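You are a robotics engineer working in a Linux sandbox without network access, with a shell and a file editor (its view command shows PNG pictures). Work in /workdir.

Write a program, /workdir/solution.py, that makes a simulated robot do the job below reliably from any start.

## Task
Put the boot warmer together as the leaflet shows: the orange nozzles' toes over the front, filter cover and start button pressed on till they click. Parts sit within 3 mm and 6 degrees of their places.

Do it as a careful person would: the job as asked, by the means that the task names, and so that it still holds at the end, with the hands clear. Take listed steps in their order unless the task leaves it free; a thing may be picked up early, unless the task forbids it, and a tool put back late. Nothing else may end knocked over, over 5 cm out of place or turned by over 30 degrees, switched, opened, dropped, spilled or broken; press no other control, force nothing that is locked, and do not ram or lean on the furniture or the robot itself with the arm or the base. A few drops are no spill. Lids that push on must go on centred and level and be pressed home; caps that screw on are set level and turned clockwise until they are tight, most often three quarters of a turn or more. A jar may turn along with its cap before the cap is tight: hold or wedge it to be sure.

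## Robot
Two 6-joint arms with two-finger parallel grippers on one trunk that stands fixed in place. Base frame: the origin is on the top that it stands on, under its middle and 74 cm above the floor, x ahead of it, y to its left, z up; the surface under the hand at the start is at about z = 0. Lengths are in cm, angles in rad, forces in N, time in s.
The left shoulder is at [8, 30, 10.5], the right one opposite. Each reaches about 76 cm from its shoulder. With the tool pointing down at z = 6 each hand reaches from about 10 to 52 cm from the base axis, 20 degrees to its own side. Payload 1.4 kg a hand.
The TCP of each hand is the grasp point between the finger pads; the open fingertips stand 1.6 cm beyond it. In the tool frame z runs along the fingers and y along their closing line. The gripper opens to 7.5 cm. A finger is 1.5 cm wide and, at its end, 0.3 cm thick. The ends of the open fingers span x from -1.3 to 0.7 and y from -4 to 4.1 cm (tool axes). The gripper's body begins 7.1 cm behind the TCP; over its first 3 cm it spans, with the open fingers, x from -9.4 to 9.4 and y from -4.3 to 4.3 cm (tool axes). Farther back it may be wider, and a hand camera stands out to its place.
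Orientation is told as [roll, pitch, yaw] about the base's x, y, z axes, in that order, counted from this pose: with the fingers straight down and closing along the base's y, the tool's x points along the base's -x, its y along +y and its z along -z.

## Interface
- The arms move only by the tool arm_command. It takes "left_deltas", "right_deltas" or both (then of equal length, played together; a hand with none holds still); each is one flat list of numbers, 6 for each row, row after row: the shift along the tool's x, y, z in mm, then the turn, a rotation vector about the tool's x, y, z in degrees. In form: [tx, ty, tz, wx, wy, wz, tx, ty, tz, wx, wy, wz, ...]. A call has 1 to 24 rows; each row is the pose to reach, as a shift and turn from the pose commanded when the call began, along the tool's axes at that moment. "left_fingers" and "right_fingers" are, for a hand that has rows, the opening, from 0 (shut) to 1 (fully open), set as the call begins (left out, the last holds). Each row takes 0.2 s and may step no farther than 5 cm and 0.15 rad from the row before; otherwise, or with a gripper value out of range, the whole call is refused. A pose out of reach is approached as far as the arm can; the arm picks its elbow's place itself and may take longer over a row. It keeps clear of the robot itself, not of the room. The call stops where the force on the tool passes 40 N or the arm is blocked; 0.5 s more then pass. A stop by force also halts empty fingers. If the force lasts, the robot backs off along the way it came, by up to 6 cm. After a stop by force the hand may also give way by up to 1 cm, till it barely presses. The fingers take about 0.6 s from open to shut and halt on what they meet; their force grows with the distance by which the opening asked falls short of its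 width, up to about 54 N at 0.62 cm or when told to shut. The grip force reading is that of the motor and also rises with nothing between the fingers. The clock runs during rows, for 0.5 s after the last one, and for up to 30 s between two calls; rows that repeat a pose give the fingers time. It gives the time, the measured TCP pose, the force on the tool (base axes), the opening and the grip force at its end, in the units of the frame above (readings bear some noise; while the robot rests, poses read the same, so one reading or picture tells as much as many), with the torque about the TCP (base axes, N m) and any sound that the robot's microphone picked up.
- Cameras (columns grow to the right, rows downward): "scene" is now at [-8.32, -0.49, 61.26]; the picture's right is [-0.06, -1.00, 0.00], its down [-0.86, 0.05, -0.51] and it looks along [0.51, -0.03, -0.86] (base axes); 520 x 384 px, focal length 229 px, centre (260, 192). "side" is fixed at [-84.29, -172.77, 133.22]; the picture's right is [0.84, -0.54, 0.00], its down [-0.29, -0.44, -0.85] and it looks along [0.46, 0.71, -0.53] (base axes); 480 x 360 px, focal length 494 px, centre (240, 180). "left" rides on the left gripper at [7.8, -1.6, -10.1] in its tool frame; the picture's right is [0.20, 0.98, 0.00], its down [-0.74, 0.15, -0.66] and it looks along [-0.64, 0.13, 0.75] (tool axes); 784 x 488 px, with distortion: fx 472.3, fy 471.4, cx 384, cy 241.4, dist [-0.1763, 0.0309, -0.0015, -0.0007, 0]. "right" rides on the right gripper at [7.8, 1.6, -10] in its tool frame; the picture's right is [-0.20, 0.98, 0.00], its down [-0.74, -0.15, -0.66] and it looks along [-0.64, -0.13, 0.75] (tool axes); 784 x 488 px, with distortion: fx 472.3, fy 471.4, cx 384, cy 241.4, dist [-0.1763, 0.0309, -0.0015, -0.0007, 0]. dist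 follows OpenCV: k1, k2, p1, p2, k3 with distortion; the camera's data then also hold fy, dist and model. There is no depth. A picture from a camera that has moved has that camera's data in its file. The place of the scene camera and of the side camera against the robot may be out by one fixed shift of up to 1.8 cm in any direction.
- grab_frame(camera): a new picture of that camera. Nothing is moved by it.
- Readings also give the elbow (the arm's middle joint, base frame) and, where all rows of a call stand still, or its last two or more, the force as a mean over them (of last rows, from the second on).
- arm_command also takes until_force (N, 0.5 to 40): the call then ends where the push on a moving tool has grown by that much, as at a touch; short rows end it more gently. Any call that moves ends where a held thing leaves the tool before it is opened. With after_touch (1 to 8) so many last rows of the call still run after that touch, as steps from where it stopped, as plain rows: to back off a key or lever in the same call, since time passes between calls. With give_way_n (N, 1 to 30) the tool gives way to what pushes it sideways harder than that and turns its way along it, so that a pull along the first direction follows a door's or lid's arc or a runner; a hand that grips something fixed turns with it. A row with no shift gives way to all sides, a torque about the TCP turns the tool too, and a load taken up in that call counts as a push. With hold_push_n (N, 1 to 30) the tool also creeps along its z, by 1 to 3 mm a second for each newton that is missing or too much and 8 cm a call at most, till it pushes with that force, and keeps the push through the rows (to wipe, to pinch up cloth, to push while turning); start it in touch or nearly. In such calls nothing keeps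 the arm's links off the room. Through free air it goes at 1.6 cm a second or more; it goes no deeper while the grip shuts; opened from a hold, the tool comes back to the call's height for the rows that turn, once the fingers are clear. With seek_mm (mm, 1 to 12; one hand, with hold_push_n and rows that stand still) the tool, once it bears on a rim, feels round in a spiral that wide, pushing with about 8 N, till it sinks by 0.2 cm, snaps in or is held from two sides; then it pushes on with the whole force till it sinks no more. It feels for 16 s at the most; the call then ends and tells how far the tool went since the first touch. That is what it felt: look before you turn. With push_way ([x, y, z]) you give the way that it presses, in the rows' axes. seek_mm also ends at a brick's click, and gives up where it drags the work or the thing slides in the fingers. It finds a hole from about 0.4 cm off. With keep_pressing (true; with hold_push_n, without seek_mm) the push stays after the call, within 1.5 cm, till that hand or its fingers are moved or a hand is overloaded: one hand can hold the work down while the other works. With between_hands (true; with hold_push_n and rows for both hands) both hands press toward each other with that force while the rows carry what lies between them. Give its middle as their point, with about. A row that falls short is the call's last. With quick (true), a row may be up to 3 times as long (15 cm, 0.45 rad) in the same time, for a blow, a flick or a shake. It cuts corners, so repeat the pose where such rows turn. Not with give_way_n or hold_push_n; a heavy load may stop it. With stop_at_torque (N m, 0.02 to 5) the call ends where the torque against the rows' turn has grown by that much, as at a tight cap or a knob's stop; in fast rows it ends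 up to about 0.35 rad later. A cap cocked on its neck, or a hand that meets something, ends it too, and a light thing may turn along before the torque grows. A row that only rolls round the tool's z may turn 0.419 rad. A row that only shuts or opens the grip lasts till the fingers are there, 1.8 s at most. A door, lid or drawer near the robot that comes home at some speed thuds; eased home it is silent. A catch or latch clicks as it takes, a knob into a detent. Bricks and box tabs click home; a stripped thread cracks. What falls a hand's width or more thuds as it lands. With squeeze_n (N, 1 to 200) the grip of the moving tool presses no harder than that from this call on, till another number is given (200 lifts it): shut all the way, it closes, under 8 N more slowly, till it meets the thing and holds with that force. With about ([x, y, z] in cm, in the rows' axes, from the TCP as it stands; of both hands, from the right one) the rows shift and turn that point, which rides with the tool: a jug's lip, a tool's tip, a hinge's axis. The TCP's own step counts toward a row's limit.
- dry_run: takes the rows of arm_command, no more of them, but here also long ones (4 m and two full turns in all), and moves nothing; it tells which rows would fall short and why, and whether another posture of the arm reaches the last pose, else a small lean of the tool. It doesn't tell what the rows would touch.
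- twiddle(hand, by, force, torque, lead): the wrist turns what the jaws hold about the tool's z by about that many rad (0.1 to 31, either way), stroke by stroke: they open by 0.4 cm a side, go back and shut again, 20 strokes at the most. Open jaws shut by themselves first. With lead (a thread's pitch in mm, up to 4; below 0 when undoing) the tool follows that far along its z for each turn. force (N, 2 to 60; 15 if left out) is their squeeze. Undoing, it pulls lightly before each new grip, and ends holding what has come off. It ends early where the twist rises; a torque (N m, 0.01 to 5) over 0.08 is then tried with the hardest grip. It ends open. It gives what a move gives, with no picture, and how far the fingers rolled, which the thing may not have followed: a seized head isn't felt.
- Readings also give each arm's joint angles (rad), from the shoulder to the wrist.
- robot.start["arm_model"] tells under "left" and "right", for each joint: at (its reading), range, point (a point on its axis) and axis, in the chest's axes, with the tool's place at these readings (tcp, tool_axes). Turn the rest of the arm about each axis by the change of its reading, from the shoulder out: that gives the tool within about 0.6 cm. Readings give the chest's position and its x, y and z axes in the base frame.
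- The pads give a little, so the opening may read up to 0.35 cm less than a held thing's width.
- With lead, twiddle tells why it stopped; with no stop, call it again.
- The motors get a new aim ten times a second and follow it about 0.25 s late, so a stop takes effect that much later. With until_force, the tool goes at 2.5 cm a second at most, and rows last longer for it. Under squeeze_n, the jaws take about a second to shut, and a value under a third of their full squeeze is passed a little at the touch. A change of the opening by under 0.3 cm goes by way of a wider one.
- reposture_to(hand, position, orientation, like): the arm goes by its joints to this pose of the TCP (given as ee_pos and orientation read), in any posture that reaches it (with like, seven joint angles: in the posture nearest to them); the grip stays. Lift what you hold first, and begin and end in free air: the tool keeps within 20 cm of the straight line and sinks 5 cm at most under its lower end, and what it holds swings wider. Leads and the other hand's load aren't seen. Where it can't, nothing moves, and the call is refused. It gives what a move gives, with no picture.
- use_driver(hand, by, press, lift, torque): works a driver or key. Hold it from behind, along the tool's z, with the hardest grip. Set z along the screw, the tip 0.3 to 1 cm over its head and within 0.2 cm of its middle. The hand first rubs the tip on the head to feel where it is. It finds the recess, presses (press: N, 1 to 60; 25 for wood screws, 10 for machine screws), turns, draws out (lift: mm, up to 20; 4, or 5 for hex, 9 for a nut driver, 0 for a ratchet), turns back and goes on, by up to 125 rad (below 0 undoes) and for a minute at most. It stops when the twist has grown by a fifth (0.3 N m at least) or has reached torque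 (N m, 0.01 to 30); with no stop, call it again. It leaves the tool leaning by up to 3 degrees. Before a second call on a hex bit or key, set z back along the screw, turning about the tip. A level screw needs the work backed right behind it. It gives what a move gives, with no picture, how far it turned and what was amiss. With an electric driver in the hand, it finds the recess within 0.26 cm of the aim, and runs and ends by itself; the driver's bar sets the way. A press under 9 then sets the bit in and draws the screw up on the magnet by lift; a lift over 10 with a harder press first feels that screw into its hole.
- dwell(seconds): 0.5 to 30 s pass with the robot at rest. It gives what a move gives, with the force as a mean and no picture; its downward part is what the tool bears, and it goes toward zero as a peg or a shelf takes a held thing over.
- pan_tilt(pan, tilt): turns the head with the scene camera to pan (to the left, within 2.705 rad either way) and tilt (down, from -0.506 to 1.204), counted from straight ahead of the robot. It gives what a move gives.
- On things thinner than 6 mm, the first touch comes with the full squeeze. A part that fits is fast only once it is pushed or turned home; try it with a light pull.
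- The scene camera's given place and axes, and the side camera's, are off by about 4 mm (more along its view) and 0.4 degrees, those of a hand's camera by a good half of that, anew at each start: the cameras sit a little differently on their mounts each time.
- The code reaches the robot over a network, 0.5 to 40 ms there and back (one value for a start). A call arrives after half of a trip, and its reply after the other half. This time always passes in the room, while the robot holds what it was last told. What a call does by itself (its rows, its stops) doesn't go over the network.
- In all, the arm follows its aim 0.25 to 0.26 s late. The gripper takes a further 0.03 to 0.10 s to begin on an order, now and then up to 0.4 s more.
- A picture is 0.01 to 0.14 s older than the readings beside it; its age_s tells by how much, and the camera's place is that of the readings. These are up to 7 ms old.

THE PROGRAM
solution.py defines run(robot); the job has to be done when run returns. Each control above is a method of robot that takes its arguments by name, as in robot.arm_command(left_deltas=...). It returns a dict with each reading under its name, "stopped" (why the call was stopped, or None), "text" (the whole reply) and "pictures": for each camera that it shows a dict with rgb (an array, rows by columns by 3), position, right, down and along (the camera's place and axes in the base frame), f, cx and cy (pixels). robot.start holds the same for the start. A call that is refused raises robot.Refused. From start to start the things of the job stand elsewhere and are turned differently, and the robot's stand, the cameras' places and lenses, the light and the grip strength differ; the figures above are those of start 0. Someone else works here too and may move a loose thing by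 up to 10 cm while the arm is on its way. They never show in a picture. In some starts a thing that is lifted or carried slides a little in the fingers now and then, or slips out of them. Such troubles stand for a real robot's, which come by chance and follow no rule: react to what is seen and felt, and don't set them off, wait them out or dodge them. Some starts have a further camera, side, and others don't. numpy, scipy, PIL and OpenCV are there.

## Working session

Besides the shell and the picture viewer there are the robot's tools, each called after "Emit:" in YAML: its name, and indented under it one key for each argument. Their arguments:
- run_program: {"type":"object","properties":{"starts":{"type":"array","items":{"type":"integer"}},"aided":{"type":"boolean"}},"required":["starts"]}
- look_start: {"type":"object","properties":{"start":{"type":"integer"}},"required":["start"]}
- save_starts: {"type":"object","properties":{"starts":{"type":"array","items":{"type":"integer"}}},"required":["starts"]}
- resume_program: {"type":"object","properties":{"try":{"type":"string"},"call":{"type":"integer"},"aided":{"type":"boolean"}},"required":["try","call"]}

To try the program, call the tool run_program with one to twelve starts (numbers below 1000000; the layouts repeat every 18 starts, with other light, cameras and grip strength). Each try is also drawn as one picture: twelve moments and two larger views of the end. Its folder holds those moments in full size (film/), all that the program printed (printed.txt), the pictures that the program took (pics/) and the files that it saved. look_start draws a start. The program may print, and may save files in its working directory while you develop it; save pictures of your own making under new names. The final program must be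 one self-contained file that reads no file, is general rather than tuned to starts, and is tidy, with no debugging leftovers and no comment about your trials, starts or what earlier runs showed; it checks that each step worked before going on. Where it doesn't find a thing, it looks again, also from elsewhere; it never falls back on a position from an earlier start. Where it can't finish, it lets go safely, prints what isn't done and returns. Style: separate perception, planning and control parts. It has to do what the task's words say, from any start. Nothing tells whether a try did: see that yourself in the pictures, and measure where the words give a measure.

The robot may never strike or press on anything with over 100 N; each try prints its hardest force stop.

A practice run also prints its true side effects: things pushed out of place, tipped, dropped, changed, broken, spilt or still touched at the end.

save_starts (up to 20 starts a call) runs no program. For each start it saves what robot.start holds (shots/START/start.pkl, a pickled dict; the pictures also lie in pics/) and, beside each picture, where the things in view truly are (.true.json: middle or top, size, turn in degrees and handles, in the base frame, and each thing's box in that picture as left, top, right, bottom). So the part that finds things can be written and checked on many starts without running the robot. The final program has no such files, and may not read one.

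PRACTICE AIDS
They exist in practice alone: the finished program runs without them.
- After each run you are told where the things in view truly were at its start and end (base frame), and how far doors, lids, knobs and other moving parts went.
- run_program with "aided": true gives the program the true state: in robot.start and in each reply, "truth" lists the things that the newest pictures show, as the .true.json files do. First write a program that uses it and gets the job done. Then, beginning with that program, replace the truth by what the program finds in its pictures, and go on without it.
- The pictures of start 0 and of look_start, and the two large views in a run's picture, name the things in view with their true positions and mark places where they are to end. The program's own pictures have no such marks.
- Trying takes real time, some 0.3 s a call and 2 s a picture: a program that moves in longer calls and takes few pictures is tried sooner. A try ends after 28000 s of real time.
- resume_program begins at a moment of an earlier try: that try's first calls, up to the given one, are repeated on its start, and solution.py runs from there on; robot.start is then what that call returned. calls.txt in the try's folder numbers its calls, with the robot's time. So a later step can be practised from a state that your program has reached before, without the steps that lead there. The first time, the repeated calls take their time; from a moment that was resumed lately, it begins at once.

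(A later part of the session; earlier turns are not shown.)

```bash
cd /workdir; sed -n 235,400p src/20_models.py; cat dev/t_moved.py; cat dev/ed.py
```

```text
def jaws_shape(opening):
    """Both fingers as the hand's camera sees them, without the seams between their pieces."""
    shape = Shape(finger_pieces(1, opening)[:2] + finger_pieces(-1, opening)[:2], gap=0.2)
    seam = (np.abs(shape.points[:, 2] + 1.18) < 0.01) | (shape.points[:, 2] < -6.2)
    shape.normal_b[seam] = shape.normal_a[seam]
    return shape


def leaflet_shape():
    """The leaflet's board, which leans back from its foot toward +x."""
    board = carry(turn("y", 35 * DEG), box((0, 0.2), (-21.7, 21.7), (0, 30.7)))
    return Shape([Piece(board)], gap=0.6)


@dataclass
class Grip:
    """Way to hold a thing, in its frame: the pads close across the azimuth, on one of the anchors."""
    azimuth: float
    width: float
    anchors: list
    depth: float = 0.0  # how far beyond the TCP the anchor lies
    spares: list = field(default_factory=list)  # further anchors, for a thing that lies astray


@dataclass(eq=False)
class Kind:
    """A kind of thing.

    symmetry: turns about z that leave it the same (0 for any turn).
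    colour: its red/green and blue/green log ratios and its brightness, against the table.
    falls: the directions in its frame that can point down once it has fallen over.
    """
    name: str
    shape: Shape
    count: int
    symmetry: int
    colour: tuple
    grips: list = field(default_factory=list)
    falls: list = field(default_factory=list)
    reversible: bool = False  # the same upside down
    pitch: float = 0.0        # of features that repeat along its x

    def turns(self, step=15 * DEG):
        """The poses, relative to its own, in which it looks the same."""
        count = self.symmetry or round(2 * np.pi / step)
        return turn("z", np.arange(count) * 2 * np.pi / count)

    def equivalents(self):
        """Its turns, and those upside down if it is reversible."""
        flips = [np.eye(4)] + [shift(z=self.shape.high[2]) @ turn("x", np.pi)] * self.reversible
        return np.concatenate([flip @ self.turns() for flip in flips])

    def rests(self, propped=False):
        """The poses in which it can lie with its middle over the origin, upright first; propped, it may also lean."""
        corners = np.vstack([piece.corners for piece in self.shape.pieces])
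        leans = [(np.sin(lean * DEG), 0, -np.cos(lean * DEG)) for lean in (30, 60, 120) if propped]
        rests = [shift(*-self.shape.middle[:2])]
        for down in unit(np.array(self.falls + leans, float).reshape(-1, 3)):
            axis = np.cross(down, -UP) if down[2] < 0.999 else np.array([1.0, 0.0, 0.0])
            lying = from_twist(np.r_[0, 0, 0, unit(axis) * np.arccos(-down[2])])
            rests.append(shift(*-carry(lying, self.shape.middle)[:2], -carry(lying, corners)[:, 2].min()) @ lying)
        return rests


def round_grip(radius, heights, depth=0.0, spares=()):
    return [Grip(0.0, 2 * radius, [(0, 0, z) for z in heights], depth, [(0, 0, z) for z in spares])]


def plug_shape(radius, height):
    return Shape([turned_piece([(radius, 0), (radius, height)], sharp=True)], gap=0.2)


SIDE, FLANK = (1, 0, 0), (0, 1, 0)
BASE = Kind("base", base_shape(), 1, 1, (-0.04, 0.06, -0.71), pitch=PITCH)
LEAFLET = Kind("leaflet", leaflet_shape(), 1, 1, (0.03, -0.05, -0.05))
PAN = Kind("drip pan", pan_shape(), 1, 2, (-0.27, 0.40, -0.58),
           [Grip(0.0, 5.6, [(x, 0, 0.95) for x in (0, 1.5, -1.5, 3, -3)], 1.0, [(x, 0, 1.3) for x in np.linspace(-6, 6, 13)])],
           [UP, FLANK], pitch=PITCH)
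CEDAR = Kind("cedar cartridge", plug_shape(1.195, 3.07), 1, 0, (0.31, -0.28, -0.72),
             round_grip(1.2, (2.45, 1.6), 1.0), [SIDE], reversible=True)
FILTER = Kind("air filter", plug_shape(1.59, 3.03), 1, 0, (0.0, 0.0, 0.2),
              round_grip(1.6, (2.45, 1.6), 1.0), [SIDE], reversible=True)
BUTTON = Kind("start button", button_shape(), 1, 0, (0.97, -0.07, -0.88), round_grip(1.4, (0.95,), 1.0), [SIDE, UP])
COVER = Kind("filter cover", cover_shape(), 1, 2, (-0.03, 0.04, -0.25),
             [Grip(0.0, 5.28, [(0, 0, 2.3)], 0.0, [(x, 0, 3.2) for x in (-3, 0, 3)])], [UP, FLANK, SIDE])
GREY = Kind("grey tube", tube_shape(GREY_LENGTH), 4, 0, (-0.03, 0.02, -0.68),
            round_grip(BARREL, (6.3, 4.5), spares=(2.0, 3.2, 7.5)), [SIDE, UP])
BLACK = Kind("black tube", tube_shape(BLACK_LENGTH), 2, 0, (0.0, -0.01, -1.44),
             round_grip(BARREL, (3.5,), spares=(1.5, 4.6)), [SIDE, UP])
TEAL = Kind("teal nozzle", teal_shape(), 2, 0, (-0.61, 0.05, -0.92),
            round_grip(BARREL, (2.2,), spares=(1.1,)), [SIDE, (0.98, 0, 0.21)])
ORANGE = Kind("orange nozzle", orange_shape(), 2, 1, (0.5, -0.5, -0.48),
              [Grip(side * np.pi / 2, 3.52, [(0, -0.3, 4.9)], 0.5) for side in (1, -1)]
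              + [Grip(azimuth, 6.47, [(0, -1.27, 4.9)], 0.3) for azimuth in (0, np.pi)],
              [(1, -0.05, 0), (-1, -0.05, 0), FLANK, (0, 0.08, 1), (0, -0.25, 0.97), (0, -0.86, -0.51)])
KINDS = [BASE, LEAFLET, PAN, ORANGE, TEAL, BUTTON, CEDAR, COVER, FILTER, GREY, BLACK]


@dataclass(eq=False)
class Slot:
    """Place of a part, with its seat in the base's frame."""
    kind: Kind
    seat: np.ndarray
    depth: float          # how far the part sinks once it has met its counterpart
    below: "Slot" = None
    drop: float = 0.4     # how far above its seat it is let go
    hurdle: float = 0.0   # how far something that it has to clear stands above its counterpart
    fiddly: bool = False  # it takes a second camera to line the part up
    clicks: bool = False
    part: "Body" = None

    @property
    def done(self):
        return self.part is not None and (self.part.latched or not self.clicks)


def leaflet_steps():
    """The leaflet's steps after the first, each with the slots that it fills in any order."""
    def on_top(kind, below):
        return Slot(kind, below.seat @ shift(z=below.kind.shape.high[2] - NECK), NECK, below, fiddly=kind is ORANGE)

    def in_well(kind, well):
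        return Slot(kind, shift(*well, DECK), BLOCK_TOP - DECK, fiddly=True)

    pan = Slot(PAN, shift(0, SPIGOTS[0][1], DECK), SPIGOT_TOP - DECK, drop=0.0)
    tubes = [Slot(GREY, shift(x, y, DECK + PAN_FLOOR), SPIGOT_TOP - DECK - PAN_FLOOR, pan) for x, y in SPIGOTS]
    risers = [on_top(BLACK, tube) for tube in (tubes[0], tubes[3])]
    return [[pan],
            [in_well(CEDAR, CEDAR_WELL), in_well(FILTER, FILTER_WELL)],
            [Slot(BUTTON, shift(*PEG, DECK), PEG_TOP - DECK, drop=0.2, fiddly=True, clicks=True),
             Slot(COVER, shift(*BLOCK, DECK), BLOCK_TOP - DECK, drop=0.3, hurdle=1.4, fiddly=True, clicks=True)],
            tubes,
            [on_top(TEAL, tube) for tube in tubes[1:3]],
            risers,
            [on_top(ORANGE, riser) for riser in risers]]


def balls_along(start, end, radius):
    """Rows of (x, y, z, radius) that cover a rod."""
    count = int(np.ceil(norm(np.subtract(end, start)) / (0.8 * radius))) + 1
    return np.c_[np.linspace(start, end, count), np.full(count, radius)]


PLATE = Shape([Piece(box((-3.6, 3.4), (-10, 10), (0, 0.2)))], gap=0.6)  # under each arm's column
FINGERS = {side: Shape(finger_pieces(side), gap=0.2) for side in (1, -1)}
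FINGER_BRACE = np.vstack([np.linspace((-3.0, y, -1.2), (-8.6, y, -4.9), 8) for y in (0.2, 1.3)])  # room to leave behind a finger
FINGER_SKINS = {side: np.vstack([thin_out(shape.points[shape.piece_of < 2], 0.8), FINGER_BRACE * [1, side, 1]])
                for side, shape in FINGERS.items()}
FINGER_TIP = np.array([(x, 0.0, 1.52) for x in (-0.61, 0.62)])
FULL_OPENING = 7.5
SHOULDER_BALLS = np.vstack([balls_along((0, y, 0), (0, y, 5.5), 3.5) for y in (-1.4, 1.4)])
LINK_BALLS = [
    np.vstack([SHOULDER_BALLS, balls_along((0, 0, 9), (0, 0, 19), 4.0), balls_along((0, 0, 20), (0, 0, 26.4), 5.6)]),
    balls_along((-6, 0, 2), (0, 0, 25.2), 4.4),
    balls_along((-4.5, 0, 5.5), (1, 0, 4), 4.2),
    np.vstack([balls_along((-4.4, 0, -17), (-4.4, 0, -10.2), 3.5)]
              + [balls_along((x, -3.4, -8.6), (x, 3.4, -8.6), 1.8) for x in (-8.0, -5.4, -2.8, -0.2)]
              + [balls_along((1, 0, -10.5), (6, 0, -11), 1.7)])]
CAMERA_RADIUS = 2.3
POLE_BALLS = np.vstack([[(0, 0, 0, 7.0)], balls_along((0, 0, 5), (-2, 0, 12), 4.2),
                        balls_along((-2, 0, 12), (-15, 0, 45), 2.8), balls_along((-15, 0, 45), (-15, 0, 62), 2.8)])
from t_plan import *
def gap(W,b,P):
    g=9
    for o in W.bodies:
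        if o is not b and o.parent is None:
            g=min(g,o.shape.distance(carry(inverse(o.pose())@P,b.shape.points[::5])).min(), b.shape.distance(carry(inverse(P)@o.pose(),o.shape.points[::5])).min())
    return g
def trial(s,kind,rng,least=1.0,movebase=False):
    W=setup(s); PL=Planner(W); base=W.base; slot=None
    for step in leaflet_steps():
        if any(sl.kind is kind for sl in step):
            c=[sl for sl in step if sl.kind is kind]; slot=c[rng.integers(len(c))]; break
        for sl in step:
            b=[b for b in W.all_of(sl.kind) if b.parent is None]
            if b: b[0].attach(base,sl.seat,np.eye(6))
    c=W.all_of(kind); b=c[rng.integers(len(c))]; m=base if movebase else b
    for _ in range(200):
        a,d=rng.uniform(0,7),rng.uniform(5,10)
        P=shift(d*np.cos(a),d*np.sin(a))@m.pose()@turn('z',rng.normal(0,.07))
        sk=carry(P,m.shape.skin)
        if gap(W,m,P)>least and PL.ball_gap(sk[None],0.,PL.feet())[0]>0 and sk[:,0].max()<64 and sk[:,0].min()>0: break
    else: return None
    m.set_down(P,.1,1); out=[]; t0=time.time(); g=gap(W,m,P); gb=base.shape.distance(carry(inverse(base.pose())@b.pose(),b.shape.points[::5])).min()
    for n in range(6):
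        T=PL.transfer([b],slot,lambda *a:0) or PL.make_room(b,lambda *a:0)
        if T is None: out.append('FAIL'); break
        out.append(('' if T.body is b else 'room')+f"{T.hand.name[0]}{np.degrees(np.arccos(-T.grasp.tool[2,2])):.0f}w{T.grasp.width:.1f}/{T.cost:.0f}")
        if T.slot: break
        T.body.set_down(T.goal,.1,1)
    else: out.append('LOOP')
    return f"{s}@{b.middle()[0]:.0f},{b.middle()[1]:.0f} gap {g:.1f} base {gb:.1f}: {' '.join(out)} {time.time()-t0:.0f}s"
if __name__=='__main__':
    rng=np.random.default_rng(int(sys.argv[1])); N=int(sys.argv[2])
    for spec in sys.argv[3:]:
        name,_,mb=spec.partition(':'); R=[trial(i%18,globals()[name],rng,movebase=bool(mb)) for i in range(N)]; R=[r for r in R if r]
        bad=[r for r in R if 'FAIL' in r or 'LOOP' in r]
        print(spec,len(bad),'of',len(R),'room',sum('room' in r for r in R),'|',' | '.join(bad),flush=True)
def sub(f,a,b,n=1):
    s=open(f).read(); assert s.count(a)>=1,(f,a); assert n==0 or s.count(a)==n,(f,a,s.count(a)); open(f,'w').write(s.replace(a,b))
def cut(f,a,b,new):
    s=open(f).read(); i=s.index(a); j=s.index(b,i) if b else len(s); open(f,'w').write(s[:i]+new+s[j:])
G,M,P,L,C,J=['/workdir/src/'+n+'.py' for n in('10_geometry','20_models','30_perception','40_planning','50_control','60_job')]
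```

```bash
cd /workdir; sed -n 1,480p src/30_perception.py
```

```text
# ======================================================================================
# Perception
# ======================================================================================

def spreads(shifts, degrees):
    """Covariance of a twist from the standard deviations of its shifts and turns."""
    return np.diag(np.r_[np.broadcast_to(shifts, 3), np.broadcast_to(degrees, 3) * DEG] ** 2)


def reframe(covariance, frame):
    """Covariance of a twist in a frame, as that of the same twist in the frame's parent."""
    return adjoint(frame) @ covariance @ adjoint(frame).T


class Picture:
    """A camera's picture with its lens; points are given in the camera's frame."""

    GAMMA = 1.4  # blur is even in this power of the pixel values, so edges lie where they seem to

    def __init__(self, data):
        self.rgb = data["rgb"].astype(np.float32)
        self.size = np.array(self.rgb.shape[1::-1])
        self.focal = np.array([data["f"], data.get("fy", data["f"])])
        self.centre = np.array([data["cx"], data["cy"]])
        self.lens = np.array(data.get("dist", np.zeros(5)))
        axes = np.array([data["right"], data["down"], data["along"]]).T
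        self.stated_pose = pose(Rotation.from_matrix(axes).as_matrix(), data["position"])
        self.smooth = cv2.GaussianBlur((self.rgb / 255) ** self.GAMMA, (0, 0), 0.7)
        self.edge_maps = {}

    def project(self, points):
        """Pixels of points; those behind or far beside the camera fall outside the picture."""
        depth = np.maximum(points[..., 2], 1e-3)
        x, y = points[..., 0] / depth, points[..., 1] / depth
        if self.lens.any():
            k1, k2, p1, p2, k3 = self.lens
            r = np.minimum(x * x + y * y, 2.0)
            gain = 1 + r * (k1 + r * (k2 + r * k3))
            x, y = x * gain + 2 * p1 * x * y + p2 * (r + 2 * x * x), y * gain + 2 * p2 * x * y + p1 * (r + 2 * y * y)
        return np.stack([x, y], -1) * self.focal + self.centre

    def trace(self, points, steps):
        """Pixels of edge samples, the edges' normals there and the samples' lengths in pixels."""
        pixels = self.project(points)
        along = (self.project(points + 0.05 * steps) - pixels) / 0.05
        return pixels, unit(along)[..., ::-1] * [-1, 1], norm(along)

    def contains(self, pixels, border=3):
        return ((pixels > border) & (pixels < self.size - 1 - border)).all(-1)

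    def cells(self, pixels):
        """Row and column indices of pixels, kept within the picture."""
        whole = np.clip(pixels + 0.5, 0, self.size - 1).astype(int)
        return whole[..., 1], whole[..., 0]

    def edge_map(self, blur):
        """How clearly an edge runs through each pixel, for eight directions of its normal."""
        if not self.edge_maps:
            image = cv2.GaussianBlur(np.log(self.rgb + 40), (0, 0), 1.1)
            dx, dy = cv2.Sobel(image, -1, 1, 0, scale=1 / 8), cv2.Sobel(image, -1, 0, 1, scale=1 / 8)
            channel = np.argmax(dx * dx + dy * dy, 2)[..., None]
            dx, dy = np.take_along_axis(dx, channel, 2), np.take_along_axis(dy, channel, 2)
            power = dx * dx + dy * dy + 1e-12
            angles = np.arange(8, dtype=np.float32) * np.pi / 8
            aligned = (dx * np.cos(angles) + dy * np.sin(angles)) ** 2 / power
            aligned = aligned * aligned * aligned
            sharp = aligned * aligned * power / (power + 0.02 ** 2)
            self.edge_maps[0] = sharp - 0.7 * sharp.mean(2, keepdims=True)
        if blur not in self.edge_maps:
            self.edge_maps[blur] = cv2.GaussianBlur(self.edge_maps[0], (0, 0), blur) * max(blur, 1.5)
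        return self.edge_maps[blur]

    def edginess(self, pixels, normals, blur):
        direction = np.round(np.arctan2(normals[..., 1], normals[..., 0]) * 8 / np.pi).astype(int) % 8
        return self.edge_map(blur)[(*self.cells(pixels), direction)] * self.contains(pixels, 0)

    def nearest_edges(self, pixels, normals, shades, sigma):
        """Offset along each normal to the likeliest edge, and that edge's contrast."""
        reach = np.ceil(2.5 * sigma + 1)
        offsets = np.arange(-reach - 1.5, reach + 1.6, 0.5)
        lines = pixels[:, None] + normals[:, None] * offsets[:, None]
        profile = 0
        for aside in (-1.5, 0, 1.5):
            grid = (lines + aside * normals[:, None, ::-1] * [1, -1]).astype(np.float32)
            profile = profile + cv2.remap(self.smooth, grid, None, cv2.INTER_LINEAR, borderMode=cv2.BORDER_REPLICATE) / 3
        change = profile[:, 2:] - profile[:, :-2]
        slope = norm(change)
        before, here, after = slope[:, :-2], slope[:, 1:-1], slope[:, 2:]
        peak = (here > before) & (here >= after) & (change[:, 1:-1].sum(2) * shades[:, None] >= 0)
        places = offsets[2:-2] + 0.25 * (before - after) / np.minimum(before - 2 * here + after, -1e-9) * peak
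        logs = np.log(profile ** (1 / self.GAMMA) * 255 + 40)
        contrast = norm(logs[:, 3:-1] - logs[:, 1:-3]) / np.sqrt(3) * peak
        best = np.arange(len(pixels)), np.argmax(edge_weight(places, contrast, sigma), 1)
        return places[best], contrast[best]


def edge_weight(offset, contrast, sigma):
    clear = contrast ** 2 / (contrast ** 2 + 0.02 ** 2) * np.sqrt(np.minimum(contrast / 0.12, 1))
    return clear * np.exp(-0.5 * (offset / sigma) ** 2)


class Filter:
    """Error-state Kalman filter; each owner of a block of the state applies its own corrections."""

    def __init__(self):
        self.covariance = np.zeros((0, 0))
        self.owners = []

    def __len__(self):
        return len(self.covariance)

    def enrol(self, owner, size):
        block = slice(len(self), len(self) + size)
        self.covariance = np.pad(self.covariance, (0, size))
        self.owners.append((owner, block))
        return block

    def stir(self, block, noise, keep=1.0):
        """Keeps that share of a block's error and adds fresh noise to it."""
        self.covariance[block] *= keep
        self.covariance[:, block] *= keep
        self.covariance[block, block] += noise

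    def sensitivity(self, thing, observer):
        """How the thing's pose as the observer has it (a twist in its own frame) follows the state."""
        return adjoint(inverse(thing.pose())) @ (thing.jacobian() - observer.jacobian())

    def uncertainty(self, thing, observer):
        sensitivity = self.sensitivity(thing, observer)
        return sensitivity @ self.covariance @ sensitivity.T

    def fuse(self, thing, observer, match, floor):
        """Takes in a match of the thing in the observer's picture, trusting it no more than the floor."""
        soften = np.linalg.inv(np.eye(6) + match.information @ floor)
        information, pull = soften @ match.information, soften @ match.pull
        applied = np.zeros(len(self))
        for _ in range(3):
            sensitivity = self.sensitivity(thing, observer)
            gap = to_twist(inverse(thing.pose()) @ observer.pose() @ match.pose) + sensitivity @ applied
            link = self.covariance @ sensitivity.T
            gain = link @ np.linalg.inv(np.eye(6) + information @ sensitivity @ link)
            step = gain @ (information @ gap + pull) - applied
            for owner, block in self.owners:
                owner.correct(step[block])
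            applied += step
        self.covariance -= gain @ information @ link.T
        self.covariance = (self.covariance + self.covariance.T) / 2


class Hand:
    """Where an arm truly is: its readings, corrected by its estimated errors."""

    OFFSET, SAG, STAND, PLAY = (slice(6 * i, 6 * i + 6) for i in range(4))
    PLAY_NOISE = np.diag(np.array([0.13, 0.13, 0.16, 0.22, 0.28, 0.22]) * DEG) ** 2

    def __init__(self, name, start, estimator):
        self.name, self.estimator = name, estimator
        self.kinematics = Kinematics(start["arm_model"][name], np.array(start["chest position"]))
        self.errors = np.zeros(24)
        self.errors[self.SAG] = np.array([0, 0.07, 0.15, 0.45, 1.0, 0]) * DEG
        self.block = estimator.enrol(self, 24)
        self.read_pose = self.pose_in(start)
        self.q = self.kinematics.joints(self.read_pose)
        self.opening, self.held = FULL_OPENING, None
        self.barred = []  # joint readings that the robot would not take
        estimator.stir(self.block, self.first_covariance())
        self.camera = HandCamera(self, inverse(self.read_pose) @ Picture(start["pictures"][name]).stated_pose)

    def first_covariance(self):
        """The joints may be far out, but together they leave the fingertips near their readings."""
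        sigmas = np.r_[np.full(6, 3.0 * DEG), np.array([0, 0.05, 0.1, 0.3, 0.8, 0]) * DEG,
                       np.full(3, 1.5), np.full(3, 0.7 * DEG), np.sqrt(np.diag(self.PLAY_NOISE))]
        covariance = np.diag(sigmas ** 2)
        x, y, _ = self.kinematics.origin
        for azimuth, distance in itertools.product((-0.8, 0.0, 0.8), (25, 42)):
            spot = shift(x + distance * np.cos(azimuth), y + distance * np.sin(azimuth), 8)
            rates = self.rates(self.kinematics.joints(spot @ hand_pose(azimuth, 0.3)))
            rates = (adjoint(inverse(spot)) @ rates)[:3]
            link = covariance @ rates.T
            covariance -= link @ np.linalg.solve(rates @ link + 2.5 ** 2 * np.eye(3), link.T)
        return covariance

    def doubt(self):
        """Opens the estimate of its errors to revision."""
        self.estimator.stir(self.block, 0.15 * self.first_covariance())

    def pose_in(self, reading):
        rotation = Rotation.from_euler("xyz", reading[self.name + "_orientation"]).as_matrix()
        return pose(rotation @ FINGERS_DOWN, reading[self.name + "_ee_pos"])

    def update(self, read_pose):
        """Takes a new reading; the farther the arm has moved, the more its play has changed."""
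        q = self.kinematics.joints(read_pose)
        travel = np.abs(q - self.q).max()
        if travel > 0.003:
            keep = 0.85 * np.exp(-travel / 0.4)
            self.errors[self.PLAY] *= keep
            self.estimator.stir(slice(self.block.stop - 6, self.block.stop), (1 - keep ** 2) * self.PLAY_NOISE, keep)
        self.read_pose, self.q = read_pose, q

    def bend(self, q, errors):
        return errors[..., self.OFFSET] + errors[..., self.PLAY] + errors[..., self.SAG] * self.kinematics.gravity_torque(q)

    def stand(self, errors):
        return shift(*self.kinematics.origin) @ from_twist(errors[..., self.STAND]) @ shift(*-self.kinematics.origin)

    def links(self, q, errors=None):
        """True frames of the links at these joint readings; the error of the stand spares the upper arm."""
        errors = self.errors if errors is None else errors
        upper, *others = self.kinematics.links(q + self.bend(q, errors))
        return [upper] + [self.stand(errors) @ link for link in others]

    def joints(self, tool):
        """Joint readings at which the tool truly has these poses."""
        true = self.kinematics.joints(inverse(self.stand(self.errors)) @ tool)
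        return true - self.bend(true - self.bend(true, self.errors), self.errors)

    def pose(self):
        return self.links(self.q)[3]

    def rates(self, q):
        changed = self.links(q, self.errors + 1e-5 * np.eye(24))[3]
        return to_twist(changed @ inverse(self.links(q)[3])).T / 1e-5

    def jacobian(self):
        jacobian = np.zeros((6, len(self.estimator)))
        jacobian[:, self.block] = self.rates(self.q)
        return jacobian

    def correct(self, step):
        self.errors += step

    def balls(self, q):
        """Centres of the balls that cover the arm and its camera, and their radii."""
        links = self.links(q)
        centres = [carry(link, balls[:, :3]) for link, balls in zip(links, LINK_BALLS)]
        centres.append(carry(links[3], self.camera.local[None, :3, 3]))
        return np.concatenate(centres, -2), np.r_[np.vstack(LINK_BALLS)[:, 3], CAMERA_RADIUS]

    def fist(self, q):
        """Centre and radius of a ball that covers the fingers."""
        return carry(self.links(q)[3], np.array([[-1.5, 0, -3.0]])), np.array([5.5])

    def column(self):
        """Balls that cover the arm's fixed column."""
        x, y, _ = self.kinematics.origin
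        return balls_along((x, y, 1.5), (x, y, 7), 4.0)

    def foot(self):
        """Balls that cover the room which the robot keeps free round the column and its plate."""
        x, y, _ = self.kinematics.origin
        return np.vstack([self.column(), balls_along((x, y - 8, 3), (x, y + 8, 3), 4.0)])

    def fingers(self):
        return [Finger(self, side) for side in FINGERS]


class Frame:
    """Something with an uncertain pose in its parent (in the room, if it has none)."""

    def __init__(self, estimator):
        self.estimator, self.block = estimator, estimator.enrol(self, 6)
        self.parent, self.local = None, np.eye(4)

    def attach(self, parent, local, covariance):
        self.parent, self.local = parent, local
        self.estimator.stir(self.block, covariance, keep=0.0)

    def loosen(self, covariance):
        self.estimator.stir(self.block, covariance)

    def pose(self):
        return self.local if self.parent is None else self.parent.pose() @ self.local

    def jacobian(self):
        jacobian = np.zeros((6, len(self.estimator))) if self.parent is None else self.parent.jacobian()
        jacobian[:, self.block] += adjoint(self.pose())
        return jacobian

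    def correct(self, step):
        self.local = self.local @ from_twist(step)


class HandCamera(Frame):
    def __init__(self, hand, mount):
        super().__init__(hand.estimator)
        self.name, self.mount = hand.name, mount
        self.attach(hand, mount, spreads(0.2, 0.25))

    def take(self, picture):
        self.parent.update(picture.stated_pose @ inverse(self.mount))


class SceneCamera(Frame):
    """The head's camera: off by a fixed shift in the room and by a twist on its mount."""

    def __init__(self, estimator):
        super().__init__(estimator)
        self.name, self.stated = "scene", np.eye(4)
        self.attach(Frame(estimator), np.eye(4), spreads((0.35, 0.35, 0.6), 0.4))
        self.parent.loosen(spreads(0.8, 0.0))

    def take(self, picture):
        self.local = picture.stated_pose @ inverse(self.stated) @ self.local
        self.stated = picture.stated_pose


class Finger:
    """A finger, which may hide things."""

    def __init__(self, hand, side):
        self.hand, self.shape, self.local = hand, FINGERS[side], shift(y=side * hand.opening / 2)

    def pose(self):
        return self.hand.pose() @ self.local


class Jaws:
    """A hand's fingers in the view of its camera, which tell how that camera sits."""

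    def __init__(self, hand):
        self.shape, self.pose, self.jacobian = jaws_shape(hand.opening), hand.pose, hand.jacobian


class Plate(Frame):
    """The plate under an arm: a landmark that ties what the cameras see to the robot's own frame."""

    def __init__(self, hand):
        super().__init__(hand.estimator)
        self.shape = PLATE
        self.attach(None, shift(*hand.kinematics.origin[:2]), spreads(0.1, 0.3))


class Body(Frame):
    """A thing on the table, in a hand or in its place on the base."""

    def __init__(self, kind, estimator):
        super().__init__(estimator)
        self.kind, self.shape = kind, kind.shape
        self.lost = self.doubted = self.seated = self.latched = False

    @property
    def located(self):
        """Whether neither it nor the base that carries it is lost."""
        return not self.lost and not (isinstance(self.parent, Body) and self.parent.lost)

    def set_down(self, placed, distance, degrees):
        """Puts it on the table, uncertain by that much along the table."""
        self.attach(None, placed, spreads(0.02, 0.15))
        self.loosen(self.sliding(distance, degrees))
        self.lost = self.seated = self.latched = False

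    def pin(self, base, seat):
        """Takes it to sit on a seat in the base's frame, where it has little play but to turn."""
        yaw = yaw_of(inverse(base.pose() @ seat) @ self.pose())
        keyed = self.kind.symmetry == 2
        self.attach(base, seat @ turn("z", np.pi * np.round(yaw / np.pi) if keyed else yaw),
                    spreads((0.05, 0.05, 0.06), (0.2, 0.2, 0.4 if keyed else 4)))
        self.lost, self.seated = False, True

    def sliding(self, distance, degrees):
        """Covariance of a slide along the table."""
        return reframe(spreads((distance, distance, 0), (0, 0, degrees)), pose(self.pose()[:3, :3].T))

    def slack(self):
        """Covariance of how it may move unseen: in the fingers, on the base or along the table."""
        if isinstance(self.parent, Hand):
            return reframe(spreads((0.5, 0.05, 0.5), (0.5, 6, 0.5)), inverse(self.local))
        if self.parent is not None or lean_of(self.pose()) > 0.1:
            return reframe(spreads(0.5, 5), shift(*self.shape.middle))
        return self.sliding(1.0, min(8, 50 / self.shape.radius))

    def middle(self):
        return carry(self.pose(), self.shape.middle)


@dataclass
class Match:
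    """A shape fitted to a picture's edges."""
    pose: np.ndarray         # in the camera's frame
    information: np.ndarray  # what the edges tell of a twist of that pose
    pull: np.ndarray         # the information times the twist that the edges alone ask for
    support: float           # share of the outline in view that lies on edges
    shown: float             # share of the outline that is in view


@dataclass
class Find:
    """Something in a picture that may be a missing thing."""
    kind: Kind
    merit: float
    pose: np.ndarray   # in the room
    match: Match
    base: Body = None  # given if it lies on that rather than on the table

    def middle(self):
        return carry(self.pose, self.kind.shape.middle)


class Sight:
    """A picture together with what may hide things in it."""

    def __init__(self, picture, camera, world):
        self.picture, self.camera, self.world = picture, camera, world
        self.random = np.random.default_rng(0)
        self.robot_depth = self.draw_robot()
        self.colours = None

    def draw_robot(self):
        """Depth image of the robot, but for the gripper that carries this camera."""
        balls = [POLE_BALLS]
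        for hand in self.world.hands:
            balls.append(hand.column())
            if hand.camera is not self.camera:
                balls.append(np.column_stack(hand.balls(hand.q)))
        balls = np.vstack(balls)
        centres = carry(inverse(self.camera.pose()), balls[:, :3])
        depth = np.full(self.picture.size[::-1], np.inf, np.float32)
        for centre, radius in sorted(zip(centres, balls[:, 3] + 0.5), key=lambda ball: -ball[0][2]):
            if centre[2] > 1.2 * radius:
                corners = self.picture.project(rounded(centre[None], radius))
                cv2.fillConvexPoly(depth, cv2.convexHull(np.clip(corners, -4000, 4000).astype(np.int32)), centre[2])
        return depth

    def screens(self, thing):
        """Shapes that may hide the thing, each with the camera's pose in its frame and a margin."""
        eye = self.camera.pose()
        screens = [(body.shape, inverse(body.pose()) @ eye, -0.1) for body in self.world.bodies
                   if body is not thing and body.located and (thing is None or body.parent is not thing)]
        for hand in self.world.hands:
            own = hand.camera is self.camera
            margin = 0.2 if thing is not None and thing is hand.held else 0.3 if own else 0.6
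            if not (own and isinstance(thing, Jaws)):
                screens += [(finger.shape, inverse(finger.pose()) @ eye, margin) for finger in hand.fingers()]
        return screens

    def in_view(self, points, screens):
        pixels = self.picture.project(points)
        shown = self.picture.contains(pixels) & (points[:, 2] < self.robot_depth[self.picture.cells(pixels)])
        way = unit(points.mean(0))
        cone = np.arccos(np.clip(unit(points) @ way, -1, 1)).max()
        for shape, eye, margin in screens:
            centre = carry(inverse(eye), shape.middle)
            width = np.arcsin((shape.radius + 1) / norm(centre)) if shape.radius + 1 < norm(centre) else np.pi
            if shown.any() and np.arccos(np.clip(unit(centre) @ way, -1, 1)) < cone + width:
                shown[shown] = ~shape.hides(eye[:3, 3], carry(eye, points[shown]), margin)
        return shown

    def shows(self, points):
        """Which points of the room are in view."""
        return self.in_view(carry(inverse(self.camera.pose()), points), self.screens(None))

    def outline(self, shape, placed, screens):
        """Indices of a shape's edge samples that are in view, and their share of its whole outline."""
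        eye = inverse(placed)[:3, 3]
        samples = shape.outline(eye, finest=2.6 * norm(eye - shape.middle) / self.picture.focal[0])
        if len(samples) == 0:
            return samples, 0.0
        if shape is BASE.shape:
            screens = screens + [(body.shape, inverse(placed @ body.local), -0.1) for body in self.world.on_base()]
        shown = self.in_view(carry(placed, shape.points[samples]), screens)
        return samples[shown], shown.mean()

    def trace(self, shape, placed, samples):
        return self.picture.trace(carry(placed, shape.points[samples]), shape.steps[samples] @ placed[:3, :3].T)

    def pixel_rates(self, shape, placed, samples, normals):
        """How far the samples move along their normals with a twist of the shape."""
        points = shape.points[samples]
        moved = self.picture.project(carry(placed, points + 1e-3 * np.eye(4, 3)[:, None]))
        rates = ((moved[:3] - moved[3]) * normals).sum(-1).T / 1e-3
        return np.c_[rates, np.cross(points, rates)]

    def explore(self, shape, placed, samples, covariance, blur):
        """Cross-entropy search for the twist that lays the outline on edges."""
        _, normals, lengths = self.trace(shape, placed, samples)
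        chosen = self.random.choice(len(samples), min(len(samples), 220), replace=False, p=lengths / lengths.sum())
        points, normals = shape.points[samples[chosen]], normals[chosen]
```

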